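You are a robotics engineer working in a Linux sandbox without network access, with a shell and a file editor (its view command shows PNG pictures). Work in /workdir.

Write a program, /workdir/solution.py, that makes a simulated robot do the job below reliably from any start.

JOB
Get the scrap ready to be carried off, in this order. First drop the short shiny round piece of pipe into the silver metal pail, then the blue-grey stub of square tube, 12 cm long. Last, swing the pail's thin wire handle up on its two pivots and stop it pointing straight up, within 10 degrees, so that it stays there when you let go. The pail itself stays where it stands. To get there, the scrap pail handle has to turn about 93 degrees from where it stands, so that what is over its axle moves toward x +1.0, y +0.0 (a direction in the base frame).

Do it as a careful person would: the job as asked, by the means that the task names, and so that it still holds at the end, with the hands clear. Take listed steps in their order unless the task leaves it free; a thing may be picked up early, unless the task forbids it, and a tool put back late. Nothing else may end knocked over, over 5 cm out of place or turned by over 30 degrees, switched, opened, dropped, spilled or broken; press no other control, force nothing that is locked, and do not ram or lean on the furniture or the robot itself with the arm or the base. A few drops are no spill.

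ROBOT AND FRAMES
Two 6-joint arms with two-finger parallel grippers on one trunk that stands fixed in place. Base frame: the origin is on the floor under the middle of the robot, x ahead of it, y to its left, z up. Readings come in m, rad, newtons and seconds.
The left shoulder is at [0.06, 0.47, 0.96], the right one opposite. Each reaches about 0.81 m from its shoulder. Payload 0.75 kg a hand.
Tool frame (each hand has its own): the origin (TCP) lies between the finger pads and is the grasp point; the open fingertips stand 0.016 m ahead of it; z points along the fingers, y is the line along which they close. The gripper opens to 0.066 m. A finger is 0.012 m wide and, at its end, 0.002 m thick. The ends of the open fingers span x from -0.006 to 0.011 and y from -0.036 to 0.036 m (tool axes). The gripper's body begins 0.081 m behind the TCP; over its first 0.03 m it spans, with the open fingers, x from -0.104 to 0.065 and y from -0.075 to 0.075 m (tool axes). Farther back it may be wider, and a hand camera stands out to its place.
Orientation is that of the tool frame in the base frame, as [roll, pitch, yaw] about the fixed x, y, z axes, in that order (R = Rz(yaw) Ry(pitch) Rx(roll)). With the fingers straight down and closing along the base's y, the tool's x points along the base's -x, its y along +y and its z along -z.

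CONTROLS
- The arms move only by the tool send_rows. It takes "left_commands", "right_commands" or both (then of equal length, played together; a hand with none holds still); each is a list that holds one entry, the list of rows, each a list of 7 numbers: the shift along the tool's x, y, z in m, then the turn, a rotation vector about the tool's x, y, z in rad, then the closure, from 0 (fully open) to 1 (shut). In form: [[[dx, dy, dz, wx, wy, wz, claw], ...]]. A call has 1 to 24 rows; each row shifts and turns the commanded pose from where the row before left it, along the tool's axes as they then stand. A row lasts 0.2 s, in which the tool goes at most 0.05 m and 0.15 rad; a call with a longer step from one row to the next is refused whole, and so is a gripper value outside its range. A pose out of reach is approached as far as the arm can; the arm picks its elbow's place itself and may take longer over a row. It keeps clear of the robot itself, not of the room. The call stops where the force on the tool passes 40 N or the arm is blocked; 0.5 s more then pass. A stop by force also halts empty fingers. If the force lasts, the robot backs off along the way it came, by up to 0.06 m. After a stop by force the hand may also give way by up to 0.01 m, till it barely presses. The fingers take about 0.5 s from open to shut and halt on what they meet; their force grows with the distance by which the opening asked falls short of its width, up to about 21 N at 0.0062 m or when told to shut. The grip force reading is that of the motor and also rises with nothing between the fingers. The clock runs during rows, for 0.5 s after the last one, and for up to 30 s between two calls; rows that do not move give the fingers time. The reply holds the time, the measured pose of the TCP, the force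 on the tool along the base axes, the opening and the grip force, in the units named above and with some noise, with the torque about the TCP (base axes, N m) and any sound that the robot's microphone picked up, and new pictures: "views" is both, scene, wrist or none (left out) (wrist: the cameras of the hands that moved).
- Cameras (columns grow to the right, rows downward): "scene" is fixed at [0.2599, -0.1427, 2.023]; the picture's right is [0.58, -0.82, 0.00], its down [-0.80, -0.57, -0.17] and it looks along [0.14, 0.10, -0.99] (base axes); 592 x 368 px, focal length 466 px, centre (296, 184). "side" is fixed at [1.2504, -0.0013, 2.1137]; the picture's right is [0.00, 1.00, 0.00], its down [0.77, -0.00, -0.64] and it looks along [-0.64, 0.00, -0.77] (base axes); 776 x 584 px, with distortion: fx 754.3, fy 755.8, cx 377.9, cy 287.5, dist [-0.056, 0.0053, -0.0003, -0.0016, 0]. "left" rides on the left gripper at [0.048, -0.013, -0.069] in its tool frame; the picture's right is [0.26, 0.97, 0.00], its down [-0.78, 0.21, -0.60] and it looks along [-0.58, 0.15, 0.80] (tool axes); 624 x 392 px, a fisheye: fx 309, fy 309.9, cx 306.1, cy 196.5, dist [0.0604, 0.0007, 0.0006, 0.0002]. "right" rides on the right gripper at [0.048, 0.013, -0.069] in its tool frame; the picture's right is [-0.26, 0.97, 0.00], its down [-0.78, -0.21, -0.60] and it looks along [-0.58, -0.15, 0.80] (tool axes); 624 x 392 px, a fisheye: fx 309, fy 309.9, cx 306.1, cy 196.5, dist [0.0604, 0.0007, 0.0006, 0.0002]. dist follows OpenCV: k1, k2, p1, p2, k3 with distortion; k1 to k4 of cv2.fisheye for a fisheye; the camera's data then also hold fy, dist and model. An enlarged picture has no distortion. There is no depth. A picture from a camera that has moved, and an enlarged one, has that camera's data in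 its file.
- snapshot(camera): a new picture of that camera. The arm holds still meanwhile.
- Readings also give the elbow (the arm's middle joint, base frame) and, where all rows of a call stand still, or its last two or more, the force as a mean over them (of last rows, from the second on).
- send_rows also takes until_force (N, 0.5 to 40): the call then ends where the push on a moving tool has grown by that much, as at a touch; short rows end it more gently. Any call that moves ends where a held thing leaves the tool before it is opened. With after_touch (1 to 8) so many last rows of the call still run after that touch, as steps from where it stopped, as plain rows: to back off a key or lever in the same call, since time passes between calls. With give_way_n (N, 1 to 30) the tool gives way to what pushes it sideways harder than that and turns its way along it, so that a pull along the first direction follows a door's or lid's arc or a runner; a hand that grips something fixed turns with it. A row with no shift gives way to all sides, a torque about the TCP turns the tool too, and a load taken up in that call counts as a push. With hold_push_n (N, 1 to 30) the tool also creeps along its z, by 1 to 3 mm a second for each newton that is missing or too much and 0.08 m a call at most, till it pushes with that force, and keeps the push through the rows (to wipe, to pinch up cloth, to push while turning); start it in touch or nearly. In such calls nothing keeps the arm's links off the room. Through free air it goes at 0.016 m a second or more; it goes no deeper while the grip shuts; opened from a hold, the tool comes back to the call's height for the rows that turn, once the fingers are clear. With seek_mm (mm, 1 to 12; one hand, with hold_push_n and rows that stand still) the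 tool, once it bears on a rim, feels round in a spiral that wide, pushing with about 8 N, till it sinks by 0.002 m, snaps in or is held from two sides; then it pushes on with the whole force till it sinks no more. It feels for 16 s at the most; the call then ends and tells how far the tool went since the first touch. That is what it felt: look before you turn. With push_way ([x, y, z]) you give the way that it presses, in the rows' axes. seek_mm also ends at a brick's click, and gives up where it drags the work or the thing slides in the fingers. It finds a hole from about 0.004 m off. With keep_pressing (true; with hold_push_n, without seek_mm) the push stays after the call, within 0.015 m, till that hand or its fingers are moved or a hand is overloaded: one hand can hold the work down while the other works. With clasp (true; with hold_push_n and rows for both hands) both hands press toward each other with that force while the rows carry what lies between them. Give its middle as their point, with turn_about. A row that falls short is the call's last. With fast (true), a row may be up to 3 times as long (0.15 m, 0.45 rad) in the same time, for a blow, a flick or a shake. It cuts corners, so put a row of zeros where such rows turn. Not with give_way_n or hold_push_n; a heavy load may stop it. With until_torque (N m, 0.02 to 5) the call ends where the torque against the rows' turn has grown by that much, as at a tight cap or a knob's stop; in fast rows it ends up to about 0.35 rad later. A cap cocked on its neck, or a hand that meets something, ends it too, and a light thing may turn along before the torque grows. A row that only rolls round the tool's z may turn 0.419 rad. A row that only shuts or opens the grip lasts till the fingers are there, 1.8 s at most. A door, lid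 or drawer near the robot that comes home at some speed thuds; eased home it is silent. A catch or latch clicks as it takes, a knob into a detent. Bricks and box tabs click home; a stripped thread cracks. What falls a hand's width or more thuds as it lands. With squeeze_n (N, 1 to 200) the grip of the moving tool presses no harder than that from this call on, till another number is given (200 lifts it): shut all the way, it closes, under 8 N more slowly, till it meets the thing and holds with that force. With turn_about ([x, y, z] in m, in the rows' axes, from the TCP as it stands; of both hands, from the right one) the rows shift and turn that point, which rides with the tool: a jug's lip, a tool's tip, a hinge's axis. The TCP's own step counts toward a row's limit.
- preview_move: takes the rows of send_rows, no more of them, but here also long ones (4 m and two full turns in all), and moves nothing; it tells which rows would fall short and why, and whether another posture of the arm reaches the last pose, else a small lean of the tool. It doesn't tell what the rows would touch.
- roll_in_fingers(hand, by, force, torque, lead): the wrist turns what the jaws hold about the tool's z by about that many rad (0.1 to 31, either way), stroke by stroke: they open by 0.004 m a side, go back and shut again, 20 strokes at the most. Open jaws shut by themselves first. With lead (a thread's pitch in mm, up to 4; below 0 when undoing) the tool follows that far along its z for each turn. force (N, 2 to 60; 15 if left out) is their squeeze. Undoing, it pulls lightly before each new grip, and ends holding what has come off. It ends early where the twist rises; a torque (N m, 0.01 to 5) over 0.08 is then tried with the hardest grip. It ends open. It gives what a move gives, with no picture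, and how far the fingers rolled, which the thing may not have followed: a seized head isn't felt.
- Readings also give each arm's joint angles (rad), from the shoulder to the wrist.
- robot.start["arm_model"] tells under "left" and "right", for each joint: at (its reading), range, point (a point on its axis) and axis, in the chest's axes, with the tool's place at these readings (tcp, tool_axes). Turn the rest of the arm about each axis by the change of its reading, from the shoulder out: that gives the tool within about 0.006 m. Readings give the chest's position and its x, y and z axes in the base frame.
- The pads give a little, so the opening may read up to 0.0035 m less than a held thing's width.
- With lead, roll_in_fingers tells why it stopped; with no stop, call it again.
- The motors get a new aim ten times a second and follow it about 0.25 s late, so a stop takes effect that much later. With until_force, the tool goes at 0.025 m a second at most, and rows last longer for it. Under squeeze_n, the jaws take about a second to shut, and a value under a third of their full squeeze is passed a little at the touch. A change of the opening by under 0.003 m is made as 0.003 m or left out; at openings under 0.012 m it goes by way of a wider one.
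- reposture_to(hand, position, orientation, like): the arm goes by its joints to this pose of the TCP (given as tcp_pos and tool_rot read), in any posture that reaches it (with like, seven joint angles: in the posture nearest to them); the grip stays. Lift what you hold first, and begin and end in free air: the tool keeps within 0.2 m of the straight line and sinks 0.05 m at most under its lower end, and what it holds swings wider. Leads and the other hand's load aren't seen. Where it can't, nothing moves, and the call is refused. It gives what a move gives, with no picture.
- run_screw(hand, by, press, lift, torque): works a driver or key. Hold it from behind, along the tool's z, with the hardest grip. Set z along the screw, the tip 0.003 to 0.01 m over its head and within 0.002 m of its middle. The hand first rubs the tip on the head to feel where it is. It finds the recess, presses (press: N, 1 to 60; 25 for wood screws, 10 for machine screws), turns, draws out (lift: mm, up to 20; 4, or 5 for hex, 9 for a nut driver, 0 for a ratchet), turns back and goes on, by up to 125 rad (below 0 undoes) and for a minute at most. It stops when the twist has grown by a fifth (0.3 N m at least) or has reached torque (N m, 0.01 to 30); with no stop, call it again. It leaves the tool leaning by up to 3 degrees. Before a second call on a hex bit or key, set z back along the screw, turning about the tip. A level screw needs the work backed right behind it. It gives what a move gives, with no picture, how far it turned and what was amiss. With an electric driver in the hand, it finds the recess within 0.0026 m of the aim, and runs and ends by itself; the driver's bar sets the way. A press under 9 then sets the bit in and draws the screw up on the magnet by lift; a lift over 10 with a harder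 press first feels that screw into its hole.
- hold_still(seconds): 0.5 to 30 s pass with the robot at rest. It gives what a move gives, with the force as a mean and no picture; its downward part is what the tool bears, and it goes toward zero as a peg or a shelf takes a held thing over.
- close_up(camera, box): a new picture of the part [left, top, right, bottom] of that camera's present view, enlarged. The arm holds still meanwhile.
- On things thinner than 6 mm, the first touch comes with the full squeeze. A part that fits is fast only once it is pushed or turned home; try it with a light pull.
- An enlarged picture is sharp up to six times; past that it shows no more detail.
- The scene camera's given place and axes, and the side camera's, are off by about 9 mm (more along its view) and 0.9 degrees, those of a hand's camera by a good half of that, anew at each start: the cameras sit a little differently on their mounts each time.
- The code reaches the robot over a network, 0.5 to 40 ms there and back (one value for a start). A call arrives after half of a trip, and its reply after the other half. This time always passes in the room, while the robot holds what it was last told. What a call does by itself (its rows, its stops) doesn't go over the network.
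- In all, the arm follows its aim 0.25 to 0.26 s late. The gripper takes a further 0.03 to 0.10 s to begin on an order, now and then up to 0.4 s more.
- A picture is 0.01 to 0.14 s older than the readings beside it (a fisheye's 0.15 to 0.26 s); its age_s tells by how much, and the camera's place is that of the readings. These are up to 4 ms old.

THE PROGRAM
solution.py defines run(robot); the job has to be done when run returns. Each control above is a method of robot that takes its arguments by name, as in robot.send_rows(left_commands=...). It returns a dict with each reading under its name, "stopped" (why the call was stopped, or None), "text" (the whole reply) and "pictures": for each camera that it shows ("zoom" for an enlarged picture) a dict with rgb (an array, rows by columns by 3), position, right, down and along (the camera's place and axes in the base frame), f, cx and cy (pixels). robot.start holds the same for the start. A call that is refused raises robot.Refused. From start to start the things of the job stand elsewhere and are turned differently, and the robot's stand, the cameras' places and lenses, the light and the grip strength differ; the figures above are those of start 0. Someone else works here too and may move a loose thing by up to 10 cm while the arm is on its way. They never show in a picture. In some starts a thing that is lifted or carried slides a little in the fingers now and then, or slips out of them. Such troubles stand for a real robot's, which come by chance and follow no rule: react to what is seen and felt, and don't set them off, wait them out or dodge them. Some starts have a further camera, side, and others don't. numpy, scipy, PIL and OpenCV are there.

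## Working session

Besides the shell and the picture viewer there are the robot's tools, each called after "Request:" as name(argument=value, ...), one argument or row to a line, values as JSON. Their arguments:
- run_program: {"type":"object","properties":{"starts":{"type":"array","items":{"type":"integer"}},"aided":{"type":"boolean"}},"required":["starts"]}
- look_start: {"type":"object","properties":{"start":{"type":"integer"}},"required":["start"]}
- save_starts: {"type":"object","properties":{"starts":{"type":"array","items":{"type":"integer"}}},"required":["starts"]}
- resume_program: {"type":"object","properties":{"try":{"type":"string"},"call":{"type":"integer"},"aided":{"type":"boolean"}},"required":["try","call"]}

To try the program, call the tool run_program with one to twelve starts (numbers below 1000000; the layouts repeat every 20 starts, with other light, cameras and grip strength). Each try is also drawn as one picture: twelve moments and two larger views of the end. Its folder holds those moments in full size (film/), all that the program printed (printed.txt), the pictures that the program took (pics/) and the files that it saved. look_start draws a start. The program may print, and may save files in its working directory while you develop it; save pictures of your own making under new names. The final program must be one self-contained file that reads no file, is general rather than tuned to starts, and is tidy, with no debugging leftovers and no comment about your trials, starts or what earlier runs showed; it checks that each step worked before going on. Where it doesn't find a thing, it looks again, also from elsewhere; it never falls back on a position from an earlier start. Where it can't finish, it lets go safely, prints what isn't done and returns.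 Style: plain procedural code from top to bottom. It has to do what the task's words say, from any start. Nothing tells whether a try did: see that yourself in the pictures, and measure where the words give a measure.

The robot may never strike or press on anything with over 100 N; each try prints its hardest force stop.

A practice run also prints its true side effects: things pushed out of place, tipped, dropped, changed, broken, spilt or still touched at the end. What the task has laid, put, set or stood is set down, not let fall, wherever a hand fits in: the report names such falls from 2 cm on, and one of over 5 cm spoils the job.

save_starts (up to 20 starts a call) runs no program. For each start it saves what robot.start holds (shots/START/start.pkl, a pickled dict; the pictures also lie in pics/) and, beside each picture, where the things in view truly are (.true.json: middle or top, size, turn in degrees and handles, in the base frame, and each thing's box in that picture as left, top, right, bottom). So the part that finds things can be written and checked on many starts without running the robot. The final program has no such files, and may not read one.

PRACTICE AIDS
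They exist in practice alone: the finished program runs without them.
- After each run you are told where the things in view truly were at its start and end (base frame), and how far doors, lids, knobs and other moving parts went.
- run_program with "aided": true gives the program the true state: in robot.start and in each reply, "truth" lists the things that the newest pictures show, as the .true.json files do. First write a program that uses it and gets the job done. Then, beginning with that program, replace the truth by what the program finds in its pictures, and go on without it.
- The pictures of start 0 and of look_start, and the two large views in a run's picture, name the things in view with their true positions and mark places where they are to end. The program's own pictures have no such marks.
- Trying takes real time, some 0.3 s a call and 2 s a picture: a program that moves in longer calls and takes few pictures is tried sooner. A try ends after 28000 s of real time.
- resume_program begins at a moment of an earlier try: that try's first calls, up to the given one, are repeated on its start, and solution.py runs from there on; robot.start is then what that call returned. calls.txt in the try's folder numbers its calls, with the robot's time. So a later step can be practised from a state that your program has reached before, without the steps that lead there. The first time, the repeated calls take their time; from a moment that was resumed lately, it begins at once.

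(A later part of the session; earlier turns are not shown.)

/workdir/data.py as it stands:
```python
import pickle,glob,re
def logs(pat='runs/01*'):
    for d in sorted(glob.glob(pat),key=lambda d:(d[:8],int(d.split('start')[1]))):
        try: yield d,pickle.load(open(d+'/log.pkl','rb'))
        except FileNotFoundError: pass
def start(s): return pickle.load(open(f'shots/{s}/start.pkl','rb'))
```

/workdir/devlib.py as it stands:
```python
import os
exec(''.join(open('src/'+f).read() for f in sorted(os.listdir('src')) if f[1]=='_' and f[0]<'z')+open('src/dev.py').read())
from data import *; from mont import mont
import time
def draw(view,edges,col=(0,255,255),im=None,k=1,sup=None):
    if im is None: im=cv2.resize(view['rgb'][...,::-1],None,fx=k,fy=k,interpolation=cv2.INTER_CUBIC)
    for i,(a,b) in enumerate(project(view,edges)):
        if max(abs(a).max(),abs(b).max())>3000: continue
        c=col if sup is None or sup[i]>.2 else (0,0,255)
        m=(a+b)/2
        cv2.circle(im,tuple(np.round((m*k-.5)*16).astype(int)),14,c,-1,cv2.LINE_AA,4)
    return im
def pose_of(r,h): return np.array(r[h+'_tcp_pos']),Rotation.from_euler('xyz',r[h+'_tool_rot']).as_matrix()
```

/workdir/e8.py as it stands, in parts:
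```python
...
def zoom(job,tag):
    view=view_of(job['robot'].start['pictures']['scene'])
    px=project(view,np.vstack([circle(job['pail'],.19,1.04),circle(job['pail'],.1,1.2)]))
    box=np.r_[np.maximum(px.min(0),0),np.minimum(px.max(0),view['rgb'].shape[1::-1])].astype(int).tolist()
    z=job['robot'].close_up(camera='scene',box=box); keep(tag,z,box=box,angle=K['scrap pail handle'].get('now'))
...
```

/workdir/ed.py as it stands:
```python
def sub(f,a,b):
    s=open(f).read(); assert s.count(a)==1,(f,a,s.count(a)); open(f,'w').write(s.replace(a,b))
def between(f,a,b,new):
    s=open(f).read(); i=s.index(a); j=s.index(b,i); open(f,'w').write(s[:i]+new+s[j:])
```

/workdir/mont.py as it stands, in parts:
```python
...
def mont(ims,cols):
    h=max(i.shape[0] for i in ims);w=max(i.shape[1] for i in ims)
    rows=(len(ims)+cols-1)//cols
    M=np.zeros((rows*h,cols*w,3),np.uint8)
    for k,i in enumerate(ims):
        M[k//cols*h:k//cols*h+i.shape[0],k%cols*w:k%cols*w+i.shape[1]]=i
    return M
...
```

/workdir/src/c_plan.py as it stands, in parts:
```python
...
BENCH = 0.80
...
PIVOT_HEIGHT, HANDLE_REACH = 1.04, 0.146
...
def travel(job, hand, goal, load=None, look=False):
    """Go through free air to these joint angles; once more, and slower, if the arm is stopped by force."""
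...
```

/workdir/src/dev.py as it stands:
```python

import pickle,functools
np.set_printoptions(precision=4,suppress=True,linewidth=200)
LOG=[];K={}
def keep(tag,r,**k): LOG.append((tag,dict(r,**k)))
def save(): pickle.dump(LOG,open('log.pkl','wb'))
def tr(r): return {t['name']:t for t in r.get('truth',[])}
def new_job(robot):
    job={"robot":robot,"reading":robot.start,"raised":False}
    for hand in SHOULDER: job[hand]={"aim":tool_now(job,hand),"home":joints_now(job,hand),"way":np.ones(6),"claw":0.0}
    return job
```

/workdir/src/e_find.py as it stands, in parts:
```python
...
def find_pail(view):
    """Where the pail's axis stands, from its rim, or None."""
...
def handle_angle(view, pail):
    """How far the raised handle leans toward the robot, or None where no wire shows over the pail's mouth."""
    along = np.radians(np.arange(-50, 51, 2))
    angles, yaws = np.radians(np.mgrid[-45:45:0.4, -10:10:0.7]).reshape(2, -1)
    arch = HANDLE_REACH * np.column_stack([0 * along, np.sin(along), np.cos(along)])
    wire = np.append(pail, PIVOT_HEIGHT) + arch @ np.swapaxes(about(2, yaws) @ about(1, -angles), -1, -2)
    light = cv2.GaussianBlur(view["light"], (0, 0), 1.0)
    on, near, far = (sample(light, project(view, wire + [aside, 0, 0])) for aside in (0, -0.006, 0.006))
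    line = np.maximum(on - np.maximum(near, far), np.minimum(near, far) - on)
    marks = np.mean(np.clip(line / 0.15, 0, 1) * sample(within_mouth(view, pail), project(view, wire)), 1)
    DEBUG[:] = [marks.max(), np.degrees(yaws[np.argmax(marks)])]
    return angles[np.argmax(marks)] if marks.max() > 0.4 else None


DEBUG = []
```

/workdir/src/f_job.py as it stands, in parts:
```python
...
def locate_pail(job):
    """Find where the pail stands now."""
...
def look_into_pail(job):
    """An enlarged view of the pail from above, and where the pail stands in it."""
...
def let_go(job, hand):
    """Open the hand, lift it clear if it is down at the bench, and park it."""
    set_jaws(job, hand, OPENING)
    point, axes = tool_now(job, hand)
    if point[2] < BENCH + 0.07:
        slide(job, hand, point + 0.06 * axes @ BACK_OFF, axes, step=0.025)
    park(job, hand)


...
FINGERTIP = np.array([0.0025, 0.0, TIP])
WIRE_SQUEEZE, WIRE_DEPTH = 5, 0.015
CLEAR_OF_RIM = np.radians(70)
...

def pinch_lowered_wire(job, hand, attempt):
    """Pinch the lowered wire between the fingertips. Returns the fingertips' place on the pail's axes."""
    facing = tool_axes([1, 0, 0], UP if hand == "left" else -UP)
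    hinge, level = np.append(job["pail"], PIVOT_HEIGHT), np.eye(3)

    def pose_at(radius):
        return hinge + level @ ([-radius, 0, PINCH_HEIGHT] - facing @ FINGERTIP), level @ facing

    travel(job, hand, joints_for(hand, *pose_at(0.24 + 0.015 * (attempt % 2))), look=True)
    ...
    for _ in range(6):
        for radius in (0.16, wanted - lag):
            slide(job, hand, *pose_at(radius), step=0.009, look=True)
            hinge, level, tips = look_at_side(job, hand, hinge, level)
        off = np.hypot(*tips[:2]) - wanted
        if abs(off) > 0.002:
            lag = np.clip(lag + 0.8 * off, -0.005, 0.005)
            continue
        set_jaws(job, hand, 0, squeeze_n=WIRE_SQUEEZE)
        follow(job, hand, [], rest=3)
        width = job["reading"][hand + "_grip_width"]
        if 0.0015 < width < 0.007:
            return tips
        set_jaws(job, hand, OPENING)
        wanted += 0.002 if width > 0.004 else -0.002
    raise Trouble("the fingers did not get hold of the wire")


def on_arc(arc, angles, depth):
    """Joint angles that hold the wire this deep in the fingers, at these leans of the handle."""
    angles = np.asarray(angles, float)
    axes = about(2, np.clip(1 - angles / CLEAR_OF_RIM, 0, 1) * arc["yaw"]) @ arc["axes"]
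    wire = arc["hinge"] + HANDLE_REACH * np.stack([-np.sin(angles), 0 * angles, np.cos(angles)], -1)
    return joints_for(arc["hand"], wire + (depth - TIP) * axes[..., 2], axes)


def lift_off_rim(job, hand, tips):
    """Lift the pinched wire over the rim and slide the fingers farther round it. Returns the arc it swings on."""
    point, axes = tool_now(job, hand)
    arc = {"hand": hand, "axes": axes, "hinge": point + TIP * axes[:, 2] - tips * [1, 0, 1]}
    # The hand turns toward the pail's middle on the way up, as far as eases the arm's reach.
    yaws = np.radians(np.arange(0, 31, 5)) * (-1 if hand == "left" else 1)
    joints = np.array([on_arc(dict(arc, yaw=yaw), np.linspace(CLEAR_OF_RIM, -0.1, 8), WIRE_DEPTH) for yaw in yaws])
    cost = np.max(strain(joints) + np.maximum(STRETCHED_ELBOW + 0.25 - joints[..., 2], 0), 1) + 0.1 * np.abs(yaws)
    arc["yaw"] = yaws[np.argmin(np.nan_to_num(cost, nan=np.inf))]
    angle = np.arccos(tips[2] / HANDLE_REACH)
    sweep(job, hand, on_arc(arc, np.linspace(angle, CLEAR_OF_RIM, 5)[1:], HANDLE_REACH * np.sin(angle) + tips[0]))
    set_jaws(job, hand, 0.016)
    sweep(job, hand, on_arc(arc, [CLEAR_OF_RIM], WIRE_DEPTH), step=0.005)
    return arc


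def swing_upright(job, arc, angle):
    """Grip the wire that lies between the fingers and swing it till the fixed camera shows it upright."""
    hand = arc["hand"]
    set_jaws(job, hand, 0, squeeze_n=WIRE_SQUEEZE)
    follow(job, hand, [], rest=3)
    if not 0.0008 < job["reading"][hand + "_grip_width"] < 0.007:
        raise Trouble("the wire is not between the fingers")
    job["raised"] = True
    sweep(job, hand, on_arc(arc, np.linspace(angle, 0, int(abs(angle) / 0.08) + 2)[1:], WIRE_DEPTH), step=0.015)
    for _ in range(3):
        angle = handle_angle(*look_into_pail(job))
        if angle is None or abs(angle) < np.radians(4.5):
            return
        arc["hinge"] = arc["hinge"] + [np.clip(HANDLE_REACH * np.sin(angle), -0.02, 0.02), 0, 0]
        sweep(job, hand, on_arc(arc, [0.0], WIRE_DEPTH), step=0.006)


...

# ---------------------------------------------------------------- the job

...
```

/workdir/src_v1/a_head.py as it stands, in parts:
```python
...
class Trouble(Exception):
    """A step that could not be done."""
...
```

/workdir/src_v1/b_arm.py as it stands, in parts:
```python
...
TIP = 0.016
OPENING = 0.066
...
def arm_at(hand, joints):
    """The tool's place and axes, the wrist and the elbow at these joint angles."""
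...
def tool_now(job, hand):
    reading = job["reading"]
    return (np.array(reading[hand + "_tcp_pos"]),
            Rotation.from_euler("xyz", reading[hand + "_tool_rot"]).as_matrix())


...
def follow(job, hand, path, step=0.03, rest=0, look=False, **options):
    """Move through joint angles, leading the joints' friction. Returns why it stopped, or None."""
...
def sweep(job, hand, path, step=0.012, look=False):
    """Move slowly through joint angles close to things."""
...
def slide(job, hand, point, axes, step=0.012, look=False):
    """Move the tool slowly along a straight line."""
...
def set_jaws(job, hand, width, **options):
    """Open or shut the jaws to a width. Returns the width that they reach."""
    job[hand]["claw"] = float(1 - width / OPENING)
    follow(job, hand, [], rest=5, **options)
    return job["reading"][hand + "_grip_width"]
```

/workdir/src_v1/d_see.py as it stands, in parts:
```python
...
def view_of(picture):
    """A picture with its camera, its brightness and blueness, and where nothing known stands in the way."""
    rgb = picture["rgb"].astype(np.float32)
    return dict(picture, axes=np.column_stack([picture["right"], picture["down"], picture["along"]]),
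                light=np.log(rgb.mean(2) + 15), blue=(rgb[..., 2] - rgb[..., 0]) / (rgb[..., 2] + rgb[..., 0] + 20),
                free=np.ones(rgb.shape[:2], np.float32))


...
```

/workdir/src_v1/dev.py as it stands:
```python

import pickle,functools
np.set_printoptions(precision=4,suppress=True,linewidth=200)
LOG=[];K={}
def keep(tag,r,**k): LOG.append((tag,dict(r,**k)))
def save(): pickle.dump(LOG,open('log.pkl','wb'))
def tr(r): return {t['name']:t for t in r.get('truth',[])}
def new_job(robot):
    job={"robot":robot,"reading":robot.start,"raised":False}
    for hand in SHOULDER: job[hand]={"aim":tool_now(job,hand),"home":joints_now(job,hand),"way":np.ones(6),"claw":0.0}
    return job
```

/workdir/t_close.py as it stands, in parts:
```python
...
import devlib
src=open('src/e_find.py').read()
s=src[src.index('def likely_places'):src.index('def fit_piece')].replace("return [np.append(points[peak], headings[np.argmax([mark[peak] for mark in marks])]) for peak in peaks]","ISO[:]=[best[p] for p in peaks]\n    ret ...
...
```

Request:
run_program(
  starts=[31,32,33,35],
)

```text
start 31: the program ran to its end; ended at 293 s after 135 calls; force stops 0; side effects: scrap pail was pushed out of place; picture: runs/019_start31/film.png
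truly, at the start (base frame, m): pipe offcut middle [0.403, 0.148, 0.821], turned -132.0 degrees; scrap pail middle [0.52, -0.05, 0.93], turned -90.0 degrees; marked tube stub middle [0.38, -0.29, 0.812], turned -90.0 degrees; scrap pail handle middle [0.427, -0.05, 1.035], turned to 93.0 degrees (shut 93.0, open -93.0); lid middle [0.45, 0.57, 0.919], turned -90.0 degrees; paint brush middle [0.32, 0.55, 0.808], turned -88.0 degrees; primer tin middle [0.45, 0.57, 0.858], turned -90.0 degrees; rag middle [0.442, 0.356, 0.804], its own corners [[0.317, 0.447, 0.802], [0.353, 0.231, 0.804], [0.568, 0.269, 0.803], [0.534, 0.479, 0.803]], 100% lying open
truly, at the end (base frame, m): pipe offcut middle [0.48, -0.076, 0.825], turned 32.0 degrees; scrap pail middle [0.427, -0.104, 0.93], turned -59.0 degrees; marked tube stub middle [0.39, -0.067, 0.816], turned -118.0 degrees; scrap pail handle middle [0.429, -0.103, 1.133], turned to -1.5 degrees (shut 93.0, open -93.0); lid middle [0.45, 0.57, 0.919], turned -90.0 degrees; paint brush middle [0.32, 0.55, 0.808], turned -88.0 degrees; primer tin middle [0.45, 0.57, 0.858], turned -90.0 degrees; rag middle [0.442, 0.356, 0.804], its own corners [[0.317, 0.447, 0.802], [0.353, 0.231, 0.804], [0.568, 0.269, 0.803], [0.534, 0.479, 0.803]], 100% lying open
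truly, parts that move: scrap pail handle turns from 93 (shut) to -93 (open) degrees: 93 at the start, -1.5 to 93 on the way, -1.5 at the end
 0.56 [395 149 821] 48
    pipe close 0.60 [398 159 814] 40
    pipe close 0.58 [398 154 815] 40
    left shut 0.0411 t 14 F [-9.7, 9.8, 2.4]
   PUT AT [0.395 0.322 0.82  1.31 ] 1
pipe: test move
    floor 0 mm2
    pipe far 0.52 [383 322 821] 86
    pipe close 0.60 [383 327 822] 77
    pipe close 0.56 [387 325 823] 77
    left shut 0.0405 t 41 F [0.6, 0.4, 4.6]
    floor 3996 mm2
done: drop the pipe into the pail
    tube stub far 0.61 [ 373 -288  812] 90
    tube stub close 0.63 [ 379 -282  814] 89
    tube stub close 0.65 [ 379 -284  813] 89
    right shut 0.0241 t 71 F [-9.8, -6.5, 3.0]
   PUT AT [ 0.301 -0.307  0.816  1.709] 0
tube stub: test move
    floor 4 mm2
    tube stub far 0.61 [ 294 -311  812] 99
    tube stub close 0.60 [ 301 -304  814] 98
    tube stub close 0.63 [ 301 -306  813] 98
    right shut 0.0241 t 99 F [-3.5, -2.5, 3.8]
tube stub: test put back
    floor -116 mm2
    tube stub far 0.62 [ 293 -310  812] 99
    tube stub close 0.59 [ 300 -303  814] 98
    tube stub close 0.63 [ 299 -305  814] 98
    right shut 0.0241 t 129 F [1.1, -1.1, 5.5]
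    floor 3880 mm2
done: drop the tube stub into the pail
    right shut 0.0041 t 164 F [-3.0, -6.8, 0.7]
    pinched at 141.1
    yaw 5
   LEAVE AT 28.64788975654116
    right shut 0.0024 t 172 F [-4.7, -11.4, 0.7]
    angle None 0.23
    right shut 0.0041 t 209 F [-0.9, -6.3, 2.9]
    pinched at 142.0
    yaw 0
    right shut 0.0020 t 217 F [-0.2, -8.1, 0.3]
    angle None 0.38
    angle None 0.26
    NOFIT [array([0.44, 0.05, 0.07, 0.59, 0.58, 0.55, 0.58, 0.27, 0.  ]), [16, 15, 15, 8, 8, 9, 10, 15, 0]]
    NOFIT [array([0.49, 0.05, 0.05, 0.49, 0.52, 0.57, 0.61, 0.28, 0.  ]), [16, 15, 15, 8, 8, 9, 10, 16, 0]]
handle: the right hand's camera does not make out the pail's side
    angle None 0.27
    NOFIT [array([0.51, 0.  , 0.07, 0.57, 0.6 , 0.58, 0.61, 0.25, 0.  ]), [16, 15, 15, 8, 8, 10, 10, 18, 0]]
    NOFIT [array([0.38, 0.06, 0.05, 0.64, 0.67, 0.6 , 0.65, 0.29, 0.  ]), [16, 15, 15, 8, 8, 10, 10, 17, 0]]
handle: the right hand's camera does not make out the pail's side
    angle None 0.26
    NOFIT [array([0.47, 0.03, 0.09, 0.55, 0.57, 0.56, 0.6 , 0.3 , 0.  ]), [16, 15, 15, 8, 8, 9, 10, 16, 0]]
    NOFIT [array([0.5 , 0.07, 0.08, 0.54, 0.55, 0.55, 0.6 , 0.27, 0.  ]), [16, 15, 15, 8, 8, 10, 10, 16, 0]]
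handle: the right hand's camera does not make out the pail's side
    angle None 0.26
not done: stand the handle upright (the right hand's camera does not make out the pail's side)
    Fmax 28

start 32: the program ran to its end; ended at 289 s after 129 calls; force stops 0; side effects: none; picture: runs/019_start32/film.png
truly, at the start (base frame, m): pipe offcut middle [0.437, 0.223, 0.821], turned 81.0 degrees; scrap pail middle [0.47, 0.0, 0.93], turned -90.0 degrees; marked tube stub middle [0.33, -0.24, 0.812], turned -90.0 degrees; scrap pail handle middle [0.377, 0.0, 1.035], turned to 93.0 degrees (shut 93.0, open -93.0); lid middle [0.4, 0.62, 0.919], turned -90.0 degrees; primer tin middle [0.4, 0.62, 0.858], turned -90.0 degrees; rag middle [0.392, 0.406, 0.804], its own corners [[0.267, 0.497, 0.802], [0.303, 0.281, 0.804], [0.518, 0.319, 0.803], [0.484, 0.529, 0.803]], 100% lying open; paint brush middle [0.27, 0.6, 0.808], turned -88.0 degrees; wire brush middle [0.56, 0.6, 0.82], turned -87.0 degrees
truly, at the end (base frame, m): pipe offcut middle [0.481, -0.06, 0.825], turned -29.0 degrees; scrap pail middle [0.469, -0.001, 0.93], turned -89.0 degrees; marked tube stub middle [0.49, 0.029, 0.816], turned -96.0 degrees; scrap pail handle middle [0.562, 0.001, 1.035], turned to -93.0 degrees (shut 93.0, open -93.0); lid middle [0.4, 0.62, 0.919], turned -90.0 degrees; primer tin middle [0.4, 0.62, 0.858], turned -90.0 degrees; paint brush middle [0.27, 0.6, 0.808], turned -88.0 degrees; rag middle [0.392, 0.406, 0.804], its own corners [[0.267, 0.497, 0.802], [0.303, 0.281, 0.804], [0.518, 0.319, 0.803], [0.484, 0.529, 0.803]], 100% lying open; wire brush middle [0.56, 0.6, 0.82], turned -87.0 degrees
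truly, parts that move: scrap pail handle turns from 93 (shut) to -93 (open) degrees: 93 at the start, -93 to 93 on the way, -93 at the end
    pipe far 0.57 [446 221 821] 84
    pipe close 0.60 [441 221 823] 82
    pipe close 0.59 [441 223 823] 83
    left shut 0.0416 t 14 F [4.7, -1.1, 7.5]
   PUT AT [0.428 0.318 0.828 0.692] 0
pipe: test move
    floor 80 mm2
    pipe far 0.52 [434 318 821] 38
    pipe close 0.53 [427 313 826] 39
    pipe close 0.49 [426 315 826] 39
    left shut 0.0392 t 40 F [0.9, -1.1, 3.8]
    floor 4472 mm2
done: drop the pipe into the pail
    tube stub far 0.58 [ 350 -250  812] 91
    tube stub close 0.61 [ 334 -241  806] 89
    tube stub close 0.60 [ 299 -189  803] 91
    tube stub close 0.61 [ 287 -173  807] 90
    tube stub close 0.60 [ 286 -172  808] 90
    right shut 0.0242 t 74 F [-6.4, -9.6, 3.1]
    STOP (right hand): the held thing left the tool; the commanded  at [ 0.296 -0.23   0.892]
tube stub: the right arm stopped: stopped in row 4 (right hand): the held thing left the tool; the commanded pose is now the measured one
    floor -144 mm2
    tube stub far 0.56 [ 323 -220  812] 62
    tube stub close 0.61 [ 309 -209  805] 60
    tube stub close 0.58 [ 308 -210  808] 61
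    right shut 0.0242 t 96 F [-5.5, -6.6, 3.0]
tube stub: test put back
    floor -320 mm2
    tube stub far 0.57 [ 323 -222  812] 62
    tube stub close 0.60 [ 309 -211  805] 60
    tube stub close 0.58 [ 307 -211  809] 60
    right shut 0.0242 t 122 F [-5.2, -6.9, 3.0]
    floor 5240 mm2
done: drop the tube stub into the pail
    right shut 0.0040 t 160 F [-1.5, -11.2, 0.6]
    pinched at 140.1
    yaw 15
   LEAVE AT -14.32394487827058
    right shut 0.0024 t 169 F [-3.8, -16.2, 0.2]
    angle 43.8 0.44
    right shut 0.0000 t 201 F [-1.7, -8.5, 0.0]
handle: the wire is not between the fingers
    angle 44.2 0.44
    right shut 0.0002 t 225 F [-1.3, -7.0, 0.9]
handle: the wire is not between the fingers
    angle 43.8 0.45
    right shut 0.0000 t 251 F [-1.9, -9.8, -0.1]
handle: the wire is not between the fingers
    angle 43.8 0.44
    right shut 0.0000 t 275 F [-1.8, -9.4, -0.9]
handle: the wire is not between the fingers
    angle 43.8 0.45
not done: stand the handle upright (the wire is not between the fingers)
    Fmax 24

start 33: the program ran to its end; ended at 301 s after 136 calls; force stops 0; side effects: scrap pail was pushed out of place; picture: runs/019_start33/film.png
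truly, at the start (base frame, m): pipe offcut middle [0.377, 0.124, 0.821], turned 4.0 degrees; scrap pail middle [0.57, -0.05, 0.93], turned -90.0 degrees; marked tube stub middle [0.43, -0.29, 0.812], turned -90.0 degrees; scrap pail handle middle [0.477, -0.05, 1.035], turned to 93.0 degrees (shut 93.0, open -93.0); lid middle [0.5, 0.57, 0.919], turned -90.0 degrees; paint brush middle [0.37, 0.55, 0.808], turned -88.0 degrees; primer tin middle [0.5, 0.57, 0.858], turned -90.0 degrees; rag middle [0.492, 0.356, 0.804], its own corners [[0.367, 0.447, 0.802], [0.403, 0.231, 0.804], [0.618, 0.269, 0.803], [0.584, 0.479, 0.803]], 100% lying open
truly, at the end (base frame, m): pipe offcut middle [0.407, -0.078, 0.842], turned 124.0 degrees; scrap pail middle [0.467, -0.116, 0.93], turned -67.0 degrees; marked tube stub middle [0.491, -0.093, 0.816], turned -145.0 degrees; scrap pail handle middle [0.467, -0.116, 1.133], turned to -0.0 degrees (shut 93.0, open -93.0); lid middle [0.5, 0.57, 0.919], turned -90.0 degrees; paint brush middle [0.37, 0.55, 0.808], turned -88.0 degrees; primer tin middle [0.5, 0.57, 0.858], turned -90.0 degrees; rag middle [0.492, 0.356, 0.804], its own corners [[0.367, 0.447, 0.802], [0.403, 0.231, 0.804], [0.618, 0.269, 0.803], [0.584, 0.479, 0.803]], 100% lying open
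truly, parts that move: scrap pail handle turns from 93 (shut) to -93 (open) degrees: 93 at the start, -0.1 to 93 on the way, -0 at the end
ove
    floor -4 mm2
    pipe far 0.51 [449 235 821] 50
    pipe close 0.32 [482 232 811] 52
    pipe close 0.49 [483 229 826] 52
    pipe close 0.29 [482 225 806] 52
    pipe close 0.46 [488 220 823] 51
    pipe close 0.38 [493 212 820] 51
    left shut 0.0407 t 47 F [-14.6, 8.1, 2.7]
    floor 2756 mm2
done: drop the pipe into the pail
    tube stub far 0.61 [ 420 -293  812] 91
    tube stub close 0.62 [ 427 -283  816] 88
    tube stub close 0.59 [ 427 -286  815] 87
    right shut 0.0246 t 76 F [-6.5, -2.8, 3.7]
   PUT AT [ 0.353 -0.317  0.818  1.688] 0
tube stub: test move
    floor -24 mm2
    tube stub far 0.56 [ 330 -263  812] 103
    tube stub close 0.54 [ 336 -253  817] 100
    tube stub close 0.56 [ 336 -257  814] 100
    right shut 0.0244 t 104 F [-2.0, -4.3, 3.4]
tube stub: test put back
    floor 16 mm2
    tube stub far 0.56 [ 329 -264  812] 103
    tube stub close 0.57 [ 334 -254  816] 100
    tube stub close 0.56 [ 334 -258  814] 100
    right shut 0.0244 t 132 F [-2.2, -2.2, 4.2]
    floor 3484 mm2
done: drop the tube stub into the pail
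    right shut 0.0039 t 169 F [-3.2, -4.5, 3.4]
    pinched at 140.8
    yaw 15
   LEAVE AT 28.64788975654116
    right shut 0.0028 t 178 F [-7.4, -11.5, 0.5]
    angle None 0.12
    right shut 0.0041 t 214 F [-2.4, -6.2, 0.3]
    pinched at 139.9
    yaw 0
    right shut 0.0025 t 222 F [-2.1, -7.9, 1.5]
    angle None 0.22
    angle None 0.20
    NOFIT [array([ 0.65, -0.03,  0.04,  0.6 ,  0.66,  0.55,  0.6 ,  0.36,  0.  ]), [15, 14, 14, 14, 14, 13, 13, 27, 0]]
    NOFIT [array([ 0.66, -0.01,  0.02,  0.61,  0.67,  0.57,  0.61,  0.35,  0.  ]), [15, 14, 14, 14, 14, 13, 13, 27, 0]]
handle: the right hand's camera does not make out the pail's side
    angle None 0.20
    NOFIT [array([ 0.65, -0.02,  0.09,  0.59,  0.67,  0.56,  0.6 ,  0.36,  0.  ]), [15, 14, 14, 14, 13, 13, 13, 30, 0]]
    NOFIT [array([ 0.67, -0.03,  0.09,  0.59,  0.66,  0.57,  0.6 ,  0.35,  0.  ]), [15, 14, 14, 14, 13, 13, 13, 30, 0]]
handle: the right hand's camera does not make out the pail's side
    angle None 0.20
    NOFIT [array([ 0.65, -0.03,  0.01,  0.6 ,  0.66,  0.56,  0.61,  0.36,  0.  ]), [15, 14, 14, 14, 14, 13, 13, 27, 0]]
    NOFIT [array([ 0.66, -0.06,  0.06,  0.62,  0.68,  0.57,  0.61,  0.33,  0.  ]), [15, 14, 14, 14, 14, 13, 13, 27, 0]]
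handle: the right hand's camera does not make out the pail's side
    angle None 0.19
not done: stand the handle upright (the right hand's camera does not make out the pail's side)
    Fmax 31

start 35: the program ran to its end; ended at 350 s after 156 calls; force stops 0; side effects: none; picture: runs/019_start35/film.png
truly, at the start (base frame, m): pipe offcut middle [0.346, 0.294, 0.821], turned -13.0 degrees; scrap pail middle [0.47, 0.1, 0.93], turned -90.0 degrees; marked tube stub middle [0.33, -0.14, 0.812], turned -90.0 degrees; scrap pail handle middle [0.377, 0.1, 1.035], turned to 93.0 degrees (shut 93.0, open -93.0); lid middle [0.4, 0.72, 0.919], turned -90.0 degrees; rag middle [0.392, 0.506, 0.804], its own corners [[0.267, 0.597, 0.802], [0.303, 0.381, 0.804], [0.518, 0.419, 0.803], [0.484, 0.629, 0.803]], 100% lying open; primer tin middle [0.4, 0.72, 0.858], turned -90.0 degrees; paint brush middle [0.27, 0.7, 0.808], turned -88.0 degrees; flat tube offcut middle [0.543, -0.546, 0.805], turned -155.0 degrees
truly, at the end (base frame, m): pipe offcut middle [0.472, 0.078, 0.825], turned -40.0 degrees; scrap pail middle [0.432, 0.082, 0.93], turned -90.0 degrees; marked tube stub middle [0.458, 0.144, 0.816], turned 158.0 degrees; scrap pail handle middle [0.418, 0.083, 1.132], turned to 9.1 degrees (shut 93.0, open -93.0); lid middle [0.4, 0.72, 0.919], turned -90.0 degrees; rag middle [0.392, 0.505, 0.803], its own corners [[0.267, 0.597, 0.802], [0.303, 0.381, 0.804], [0.517, 0.416, 0.803], [0.484, 0.629, 0.803]], 100% lying open; primer tin middle [0.4, 0.72, 0.858], turned -90.0 degrees; paint brush middle [0.27, 0.7, 0.808], turned -88.0 degrees; flat tube offcut middle [0.543, -0.546, 0.805], turned -155.0 degrees
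truly, parts that move: scrap pail handle turns from 93 (shut) to -93 (open) degrees: 93 at the start, 4 to 93 on the way, 9.1 at the end
    pipe far 0.52 [360 302 821] -13
    pipe close 0.62 [354 298 821] -10
    pipe close 0.62 [350 296 820] -10
    left shut 0.0418 t 12 F [-9.1, 4.6, 3.9]
   PUT AT [ 0.472  0.462  0.825 -1.063] 0
pipe: test move
    floor -36 mm2
    pipe far 0.55 [485 475 821] 116
    pipe close 0.57 [477 469 824] 120
    pipe close 0.56 [474 466 825] 119
    left shut 0.0407 t 42 F [4.4, 0.9, 5.5]
    floor 3496 mm2
done: drop the pipe into the pail
    tube stub far 0.62 [ 345 -135  812] 90
    tube stub close 0.60 [ 333 -128  813] 88
    tube stub close 0.00 [ 266 -154  805] 95
    tube stub close 0.51 [ 269 -142  809] 94
    tube stub close 0.61 [ 267 -143  814] 94
    tube stub close 0.62 [ 266 -144  812] 94
    right shut 0.0243 t 77 F [-4.2, -7.4, 3.1]
   PUT AT [ 0.252 -0.07   0.815  1.811] 0
tube stub: test move
    floor 120 mm2
    tube stub far 0.59 [270 -76 812] 106
    tube stub close 0.59 [258 -68 814] 104
    tube stub close 0.62 [254 -70 814] 104
    right shut 0.0243 t 102 F [-6.8, -14.6, 1.0]
tube stub: test put back
    floor 24 mm2
    tube stub far 0.59 [271 -75 812] 106
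    tube stub close 0.58 [260 -66 814] 104
    tube stub close 0.62 [255 -69 814] 104
    right shut 0.0243 t 128 F [-7.0, -15.4, 0.6]
    floor 4588 mm2
done: drop the tube stub into the pail
    left shut 0.0042 t 163 F [-1.4, 5.8, 2.0]
    pinched at 140.1
    yaw -0
   LEAVE AT 14.32394487827058
    left shut 0.0023 t 171 F [-2.5, 3.2, 1.2]
    angle None 0.19
    left shut 0.0116 t 206 F [-1.8, 0.2, 1.0]
    left shut 0.0116 t 218 F [-1.3, -7.8, -1.4]
    left shut 0.0110 t 231 F [-0.7, -3.1, 4.7]
    left shut 0.0051 t 243 F [-0.4, -1.2, -0.2]
    pinched at 145.6
    yaw -0
    left shut 0.0055 t 251 F [-0.6, -7.2, 0.5]
    angle 15.8 0.72
    angle 9.4 0.74
    angle 3.0 0.79
    angle 9.0 0.83
    left shut 0.0002 t 285 F [-4.0, 10.6, 1.0]
handle: the wire is not between the fingers
    angle 9.0 0.84
    left shut 0.0004 t 310 F [-3.8, 11.3, 0.4]
handle: the wire is not between the fingers
    angle 8.6 0.83
    left shut 0.0002 t 335 F [-4.4, 11.5, 0.3]
handle: the wire is not between the fingers
    angle 9.0 0.84
not done: stand the handle upright (the wire is not between the fingers)
    Fmax 30
```

```bash
cd /workdir && python3 - <<'EOF'
from devlib import *
ims=[]
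for d,L in logs('runs/019*'):
    Zs=[view_of(r['pictures']['zoom']) for t,r in L if t=='zoom']
    print(d,[find_pail(v).round(3).tolist() for v in Zs[:5]])
    if d[-2:] in('31','35'): ims+=[cv2.resize(v['rgb'][...,::-1],(330,330)) for v in Zs[:4]]
cv2.imwrite('v/m0.png',mont(ims,4))
EOF
grep -n "" runs/019_start35/calls.txt | sed -n '76,112p' | cut -c1-150
```

```text
runs/019_start31 [[0.433, -0.082], [0.428, -0.103], [0.424, -0.096], [0.424, -0.096], [0.424, -0.096]]
runs/019_start32 [[0.481, -0.001], [0.481, -0.002], [0.48, -0.002], [0.481, -0.002], [0.48, -0.001]]
runs/019_start33 [[0.468, -0.106], [0.461, -0.115], [0.461, -0.116], [0.461, -0.115], [0.461, -0.115]]
runs/019_start35 [[0.412, 0.106], [0.448, 0.135], [0.451, 0.136], [0.455, 0.136], [0.445, 0.087]]
76:76 150.0 s send_rows
77:77 153.6 s send_rows
78:78 155.7 s send_rows
79:79 157.3 s send_rows
80:80 163.1 s send_rows
81:81 164.3 s send_rows
82:82 165.8 s send_rows
83:83 167.6 s send_rows
84:84 168.9 s send_rows
85:85 171.0 s send_rows
86:86 172.2 s send_rows
87:87 175.9 s send_rows
88:88 177.9 s send_rows
89:89 180.2 s send_rows
90:90 185.7 s send_rows
91:91 185.8 s close_up
92:92 191.4 s send_rows
93:93 192.2 s send_rows
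94:94 195.8 s send_rows
95:95 198.0 s send_rows
96:96 200.1 s send_rows
97:97 205.7 s send_rows
98:98 206.9 s send_rows
99:99 208.8 s send_rows
100:100 210.4 s send_rows
101:101 212.4 s send_rows
102:102 218.2 s send_rows
103:103 219.4 s send_rows
104:104 221.5 s send_rows
105:105 223.3 s send_rows
106:106 225.0 s send_rows
107:107 230.7 s send_rows
108:108 231.8 s send_rows
109:109 233.7 s send_rows
110:110 235.1 s send_rows
111:111 236.9 s send_rows
112:112 242.8 s send_rows
```

View /workdir/v/m0.png

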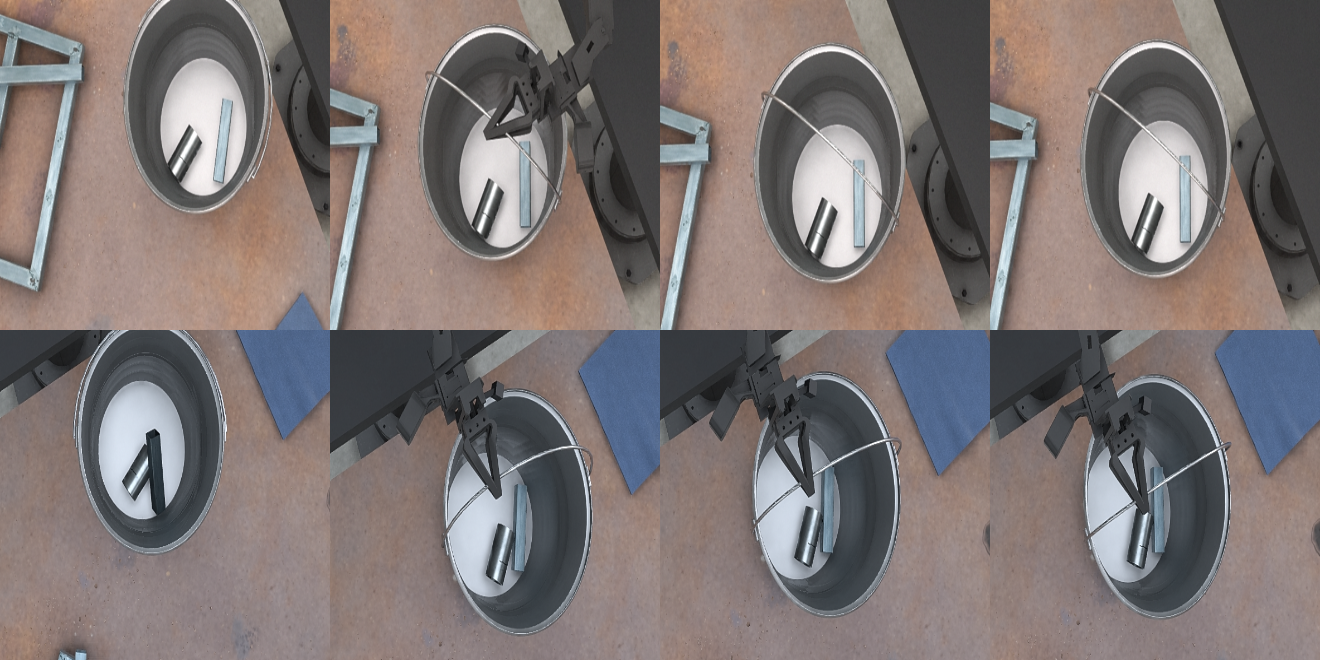

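```bash
cd /workdir && python3 - <<'EOF'
from ed import *
sub('src/e_find.py','np.mgrid[-45:45:0.4, -10:10:0.7]','np.mgrid[-22:22:0.4, -25:25:0.7]')
EOF
cat > t_h1.py <<'EOF'
from devlib import *
import devlib,json,glob
def zooms(d):
    for f in sorted(glob.glob(d+'/pics/*zoom.png')):
        j=json.load(open(f[:-3]+'json')); j={k:np.array(v) if isinstance(v,list) else v for k,v in j.items()}
        j['rgb']=cv2.imread(f)[...,::-1]; yield view_of(j)
no=[];held=[];free=[]
for d in sorted(glob.glob('runs/01[348]_*')):
    V=list(zooms(d)); 
    for v,out in((V[1],no),(V[3],no),(V[-2],held),(V[-1],free)):
        a=handle_angle(v,find_pail(v)); out.append((devlib.DEBUG[0],np.nan if a is None else np.degrees(a),devlib.DEBUG[1]))
for n,o in(('no',no),('held',held),('free',free)):
    o=np.array(o); print(n,'marks',np.sort(o[:,0]).round(2)[-6:] if n=='no' else np.sort(o[:,0]).round(2)[:6],'angles',o[:,1].round(1) if n!='no' else '')
for d in sorted(glob.glob('runs/019_*')):
    v=list(zooms(d))[-1]; a=handle_angle(v,find_pail(v)); print(d,a and np.degrees(a).round(1),np.round(devlib.DEBUG,2))
EOF
time python3 t_h1.py
```

```text
no marks [0.25 0.27 0.29 0.31 0.36 0.41] angles 
held marks [0.5  0.54 0.54 0.56 0.56 0.61] angles [-1.6  0.4  1.6 -0.8  1.6  3.2 -1.2 -0.8 -2.   0.4  0.   0.4 -2.   0.8  0.8 -0.4 -0.4 -2.4 -0.4 -0.8]
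free marks [0.55 0.58 0.62 0.63 0.64 0.67] angles [-1.6 -0.8  1.2 -0.8  0.8  0.4 -0.8 -3.2 -1.6 -0.8  0.  -0.8 -3.2  0.   0.  -0.4 -0.8 -2.   0.8 -0.8]
runs/019_start31 None [  0.35 -18.  ]
runs/019_start32 None [  0.14 -24.3 ]
runs/019_start33 0.8 [ 0.88 23.3 ]
runs/019_start35 8.8 [ 0.83 -0.5 ]
real	0m17.490s
user	0m16.496s
sys	0m1.676s
```

```bash
cd /workdir && python3 - <<'EOF'
from ed import *
sub('src/e_find.py','np.mgrid[-22:22:0.4, -25:25:0.7]','np.mgrid[-20:20:0.4, -10:10:0.7]')
between('src/f_job.py','def swing_upright','# ---------------------------------------------------------------- the job','''def swing_upright(job, arc):
    """Grip the wire that lies between the fingers and swing it till the fixed camera shows it upright."""
    hand = arc["hand"]
    if not 0.0008 < pinch(job, hand) < 0.007:
        raise Trouble("the wire is not between the fingers")
    job["raised"] = True
    for _ in range(4):
        point, axes = tool_now(job, hand)
        wire = point + (TIP - WIRE_DEPTH) * axes[:, 2] - arc["hinge"]
        angle = np.arctan2(-wire[0], wire[2])
        path = on_arc(arc, np.linspace(angle, 0, int(abs(angle) / 0.08) + 2)[1:], WIRE_DEPTH)
        stopped = follow(job, hand, path, step=0.015)
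        if not stopped:
            break
        if "left the tool" in stopped:
            raise Trouble("the wire slipped out of the fingers")
    for _ in range(3):
        angle = handle_angle(*look_into_pail(job))
        if angle is None or abs(angle) < np.radians(4.5):
            return
        arc["hinge"] = arc["hinge"] + [np.clip(HANDLE_REACH * np.sin(angle), -0.02, 0.02), 0, 0]
        sweep(job, hand, on_arc(arc, [0.0], WIRE_DEPTH), step=0.006)


def leave_handle(job, hand, upright):
    """Let go of the wire, draw the hand straight back from it and park it.

    A leaning handle falls when let go, so the jaws then only part a little: in wide open ones it would catch."""
    if job[hand]["claw"] > 0:
        set_jaws(job, hand, OPENING if upright else AJAR)
    point, axes = tool_now(job, hand)
    back = min(point[0] - job["pail"][0] + 0.2, 0.1 if upright else np.inf)
    if back > 0 and np.linalg.norm(point[:2] - job["pail"]) < 0.2:
        slide(job, hand, point - [back, 0, 0], axes, step=0.02)
    let_go(job, hand)


def raise_handle(job):
    arc, angle, reason = None, None, "it does not stay upright"
    locate_pail(job)
    hand = "left" if job["pail"][1] > 0.025 else "right"
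    for attempt in range(5):
        upright = False
        try:
            if angle is None or arc is None:
                job["raised"] = False
                arc = lift_off_rim(job, hand, pinch_lowered_wire(job, hand, attempt))
            else:
                travel(job, hand, on_arc(arc, angle, -0.07))
                slide(job, hand, *arm_at(hand, on_arc(arc, angle, WIRE_DEPTH))[:2])
            swing_upright(job, arc)
            upright = True
        except Trouble as trouble:
            reason = str(trouble)
            print("handle: " + reason)
        leave_handle(job, hand, upright or job["raised"] and angle is not None)
        angle = handle_angle(*look_into_pail(job))
        if angle is not None and abs(angle) < np.radians(7):
            return
    raise Trouble(reason)


''')
sub('src/f_job.py','''        set_jaws(job, hand, 0, squeeze_n=WIRE_SQUEEZE)
        follow(job, hand, [], rest=3)
        width = job["reading"][hand + "_grip_width"]
''','''        width = pinch(job, hand)
''')
sub('src/f_job.py','''def pinch_lowered_wire(''','''def pinch(job, hand):
    """Shut the jaws lightly. Returns the width at which they come to rest."""
    set_jaws(job, hand, 0, squeeze_n=WIRE_SQUEEZE)
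    follow(job, hand, [], rest=3)
    return job["reading"][hand + "_grip_width"]


def pinch_lowered_wire(''')
sub('src/f_job.py','set_jaws(job, hand, 0.016)','set_jaws(job, hand, AJAR)')
sub('src/f_job.py','WIRE_SQUEEZE, WIRE_DEPTH = 5, 0.015','WIRE_SQUEEZE, WIRE_DEPTH, AJAR = 5, 0.015, 0.016')
sub('src/f_job.py','''    set_jaws(job, hand, OPENING)
    point, axes = tool_now(job, hand)
    if point[2] < BENCH + 0.07:''','''    if job[hand]["claw"] > 0:
        set_jaws(job, hand, OPENING)
    point, axes = tool_now(job, hand)
    if point[2] < BENCH + 0.07:''')
EOF
python3 t_h1.py | cut -c1-90
cat > e13.py <<'EOF'
def drop_into_pail(job,piece): pass
_su=swing_upright; FIRST=[]
def swing_upright(job,arc):
    FIRST.append(1); hand=arc['hand']; n=len(FIRST)
    if n>3: return _su(job,arc)
    print('   pail',job['pail'].round(3))
    off=[1.22,.6,.135][n-1]; print('   LEAVE AT %.0f'%np.degrees(off))
    pinch(job,hand); job['raised']=True
    sweep(job,hand,on_arc(arc,np.linspace(CLEAR_OF_RIM,off,15)[1:],WIRE_DEPTH),step=.015)
    if n<3: raise Trouble('test')
EOF
./build.sh trace.py e13.py; python3 -c "import solution"
```

```text
no marks [0.18 0.18 0.19 0.22 0.22 0.23] angles 
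held marks [0.49 0.53 0.55 0.56 0.56 0.61] angles [-1.6  0.4  1.2 -0.4  1.6  3.6 -0.8 -0.8
free marks [0.56 0.58 0.62 0.62 0.65 0.66] angles [-1.6 -0.8  1.2 -0.8  1.6  1.2 -0.4 -3.2
runs/019_start31 None [  0.26 -10.  ]
runs/019_start32 None [0.09 4.7 ]
runs/019_start33 None [0.2 1.2]
runs/019_start35 8.8 [ 0.84 -0.2 ]
```

Request:
run_program(
  starts=[31,35],
)

```text
start 31: the program ran to its end; ended at 251 s after 104 calls; force stops 0; side effects: scrap pail was pushed out of place; picture: runs/020_start31/film.png
truly, at the start (base frame, m): pipe offcut middle [0.403, 0.148, 0.821], turned -132.0 degrees; scrap pail middle [0.52, -0.05, 0.93], turned -90.0 degrees; marked tube stub middle [0.38, -0.29, 0.812], turned -90.0 degrees; scrap pail handle middle [0.427, -0.05, 1.035], turned to 93.0 degrees (shut 93.0, open -93.0); lid middle [0.45, 0.57, 0.919], turned -90.0 degrees; paint brush middle [0.32, 0.55, 0.808], turned -88.0 degrees; primer tin middle [0.45, 0.57, 0.858], turned -90.0 degrees; rag middle [0.442, 0.356, 0.804], its own corners [[0.317, 0.447, 0.802], [0.353, 0.231, 0.804], [0.568, 0.269, 0.803], [0.534, 0.479, 0.803]], 100% lying open
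truly, at the end (base frame, m): pipe offcut middle [0.403, 0.148, 0.821], turned -132.0 degrees; scrap pail middle [0.292, -0.072, 0.93], turned -50.0 degrees; marked tube stub middle [0.38, -0.29, 0.812], turned -90.0 degrees; scrap pail handle middle [0.221, -0.132, 1.035], turned to 93.0 degrees (shut 93.0, open -93.0); lid middle [0.45, 0.57, 0.919], turned -90.0 degrees; paint brush middle [0.32, 0.55, 0.808], turned -88.0 degrees; primer tin middle [0.45, 0.57, 0.858], turned -90.0 degrees; rag middle [0.442, 0.356, 0.804], its own corners [[0.317, 0.447, 0.802], [0.353, 0.231, 0.804], [0.568, 0.269, 0.803], [0.534, 0.479, 0.803]], 100% lying open
truly, parts that move: scrap pail handle turns from 93 (shut) to -93 (open) degrees: 93 at the start, 17.7 to 93 on the way, 93 at the end
done: drop the pipe into the pail
done: drop the tube stub into the pail
    right shut 0.0041 t 22 F [-1.3, 1.6, 1.0]
    pinched at 139.7
    yaw 5
   pail [ 0.512 -0.046]
   LEAVE AT 70
    right shut 0.0020 t 30 F [-3.4, -12.0, 0.6]
handle: test
    angle None 0.03
    right shut 0.0041 t 69 F [-0.9, -6.8, 0.5]
    pinched at 140.6
    yaw 0
   pail [ 0.442 -0.054]
   LEAVE AT 34
    right shut 0.0020 t 78 F [-1.3, -10.7, -0.5]
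handle: test
    angle None 0.09
    right shut 0.0116 t 116 F [-2.6, 7.1, -0.1]
    right shut 0.0112 t 129 F [-2.7, 11.6, 0.1]
    right shut 0.0051 t 141 F [-2.0, 5.3, -0.9]
    pinched at 144.4
    yaw 0
   pail [ 0.32  -0.077]
   LEAVE AT 8
    right shut 0.0051 t 149 F [-3.5, 11.1, 0.1]
    angle None 0.15
    NOFIT [array([0.06, 0.03, 0.01, 0.68, 0.71, 0.02, 0.02, 0.4 , 0.  ]), [23, 22, 22, 23, 20, 9, 9, 14, 0]]
    NOFIT [array([ 0.24,  0.05, -0.05,  0.23,  0.52,  0.7 ,  0.56,  0.29,  0.  ]), [24, 22, 22, 22, 22, 22, 17, 19, 0]]
handle: the right hand's camera does not make out the pail's side
    angle None 0.09
    right shut 0.0116 t 203 F [-2.4, 5.5, -0.2]
    right shut 0.0112 t 215 F [-2.6, 10.6, 0.7]
    right shut 0.0051 t 228 F [-3.9, 8.3, -0.1]
    pinched at 144.0
    yaw 0
    right shut 0.0061 t 235 F [-4.4, 14.5, -0.3]
    angle None 0.17
    angle None 0.09
not done: stand the handle upright (the right hand's camera does not make out the pail's side)
    Fmax 20

start 35: the program ran to its end; ended at 284 s after 121 calls; force stops 0; side effects: scrap pail was pushed out of place; scrap pail is still touched; picture: runs/020_start35/film.png
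truly, at the start (base frame, m): pipe offcut middle [0.346, 0.294, 0.821], turned -13.0 degrees; scrap pail middle [0.47, 0.1, 0.93], turned -90.0 degrees; marked tube stub middle [0.33, -0.14, 0.812], turned -90.0 degrees; scrap pail handle middle [0.377, 0.1, 1.035], turned to 93.0 degrees (shut 93.0, open -93.0); lid middle [0.4, 0.72, 0.919], turned -90.0 degrees; rag middle [0.392, 0.506, 0.804], its own corners [[0.267, 0.597, 0.802], [0.303, 0.381, 0.804], [0.518, 0.419, 0.803], [0.484, 0.629, 0.803]], 100% lying open; primer tin middle [0.4, 0.72, 0.858], turned -90.0 degrees; paint brush middle [0.27, 0.7, 0.808], turned -88.0 degrees; flat tube offcut middle [0.543, -0.546, 0.805], turned -155.0 degrees
truly, at the end (base frame, m): pipe offcut middle [0.346, 0.294, 0.821], turned -13.0 degrees; scrap pail middle [0.282, 0.072, 0.93], turned -121.0 degrees; marked tube stub middle [0.33, -0.14, 0.812], turned -90.0 degrees; scrap pail handle middle [0.203, 0.12, 1.035], turned to 93.0 degrees (shut 93.0, open -93.0); lid middle [0.4, 0.72, 0.919], turned -90.0 degrees; rag middle [0.392, 0.506, 0.804], its own corners [[0.267, 0.597, 0.802], [0.303, 0.381, 0.804], [0.518, 0.419, 0.803], [0.484, 0.629, 0.803]], 100% lying open; primer tin middle [0.4, 0.72, 0.858], turned -90.0 degrees; paint brush middle [0.27, 0.7, 0.808], turned -88.0 degrees; flat tube offcut middle [0.543, -0.546, 0.805], turned -155.0 degrees
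truly, parts that move: scrap pail handle turns from 93 (shut) to -93 (open) degrees: 93 at the start, 15.2 to 93 on the way, 93 at the end
done: drop the pipe into the pail
done: drop the tube stub into the pail
    left shut 0.0040 t 21 F [1.7, -5.3, 0.4]
    pinched at 140.2
    yaw -0
   pail [0.484 0.103]
   LEAVE AT 70
    left shut 0.0025 t 29 F [-0.3, 1.0, -0.3]
handle: test
    angle None 0.05
    left shut 0.0042 t 65 F [-0.2, -2.7, -0.4]
    pinched at 139.8
    yaw -0
   pail [0.453 0.103]
   LEAVE AT 34
    left shut 0.0027 t 73 F [0.0, 1.0, -1.0]
handle: test
    angle None 0.13
    left shut 0.0116 t 110 F [-1.0, -2.5, -0.3]
    left shut 0.0046 t 122 F [-1.4, -7.7, -0.2]
    pinched at 143.5
    yaw -0
   pail [0.364 0.105]
   LEAVE AT 8
    left shut 0.0046 t 131 F [-2.5, -8.1, -0.4]
    angle None 0.13
    left shut 0.0122 t 166 F [-2.8, -8.4, 0.8]
    left shut 0.0114 t 179 F [-2.6, -4.2, -0.4]
    left shut 0.0049 t 191 F [-4.2, -8.4, 0.6]
    pinched at 145.3
    yaw -0
    left shut 0.0059 t 199 F [-5.4, -13.7, 0.2]
    angle None 0.23
    angle None 0.11
    left shut 0.0120 t 235 F [-0.3, 0.2, -2.7]
    left shut 0.0116 t 248 F [-3.7, -6.2, -0.6]
    left shut 0.0053 t 260 F [-5.6, -14.5, -0.5]
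    pinched at 144.1
    yaw -0
    left shut 0.0067 t 268 F [-4.4, -14.3, 0.2]
    angle None 0.17
    angle None 0.13
not done: stand the handle upright (test)
    Fmax 21
```

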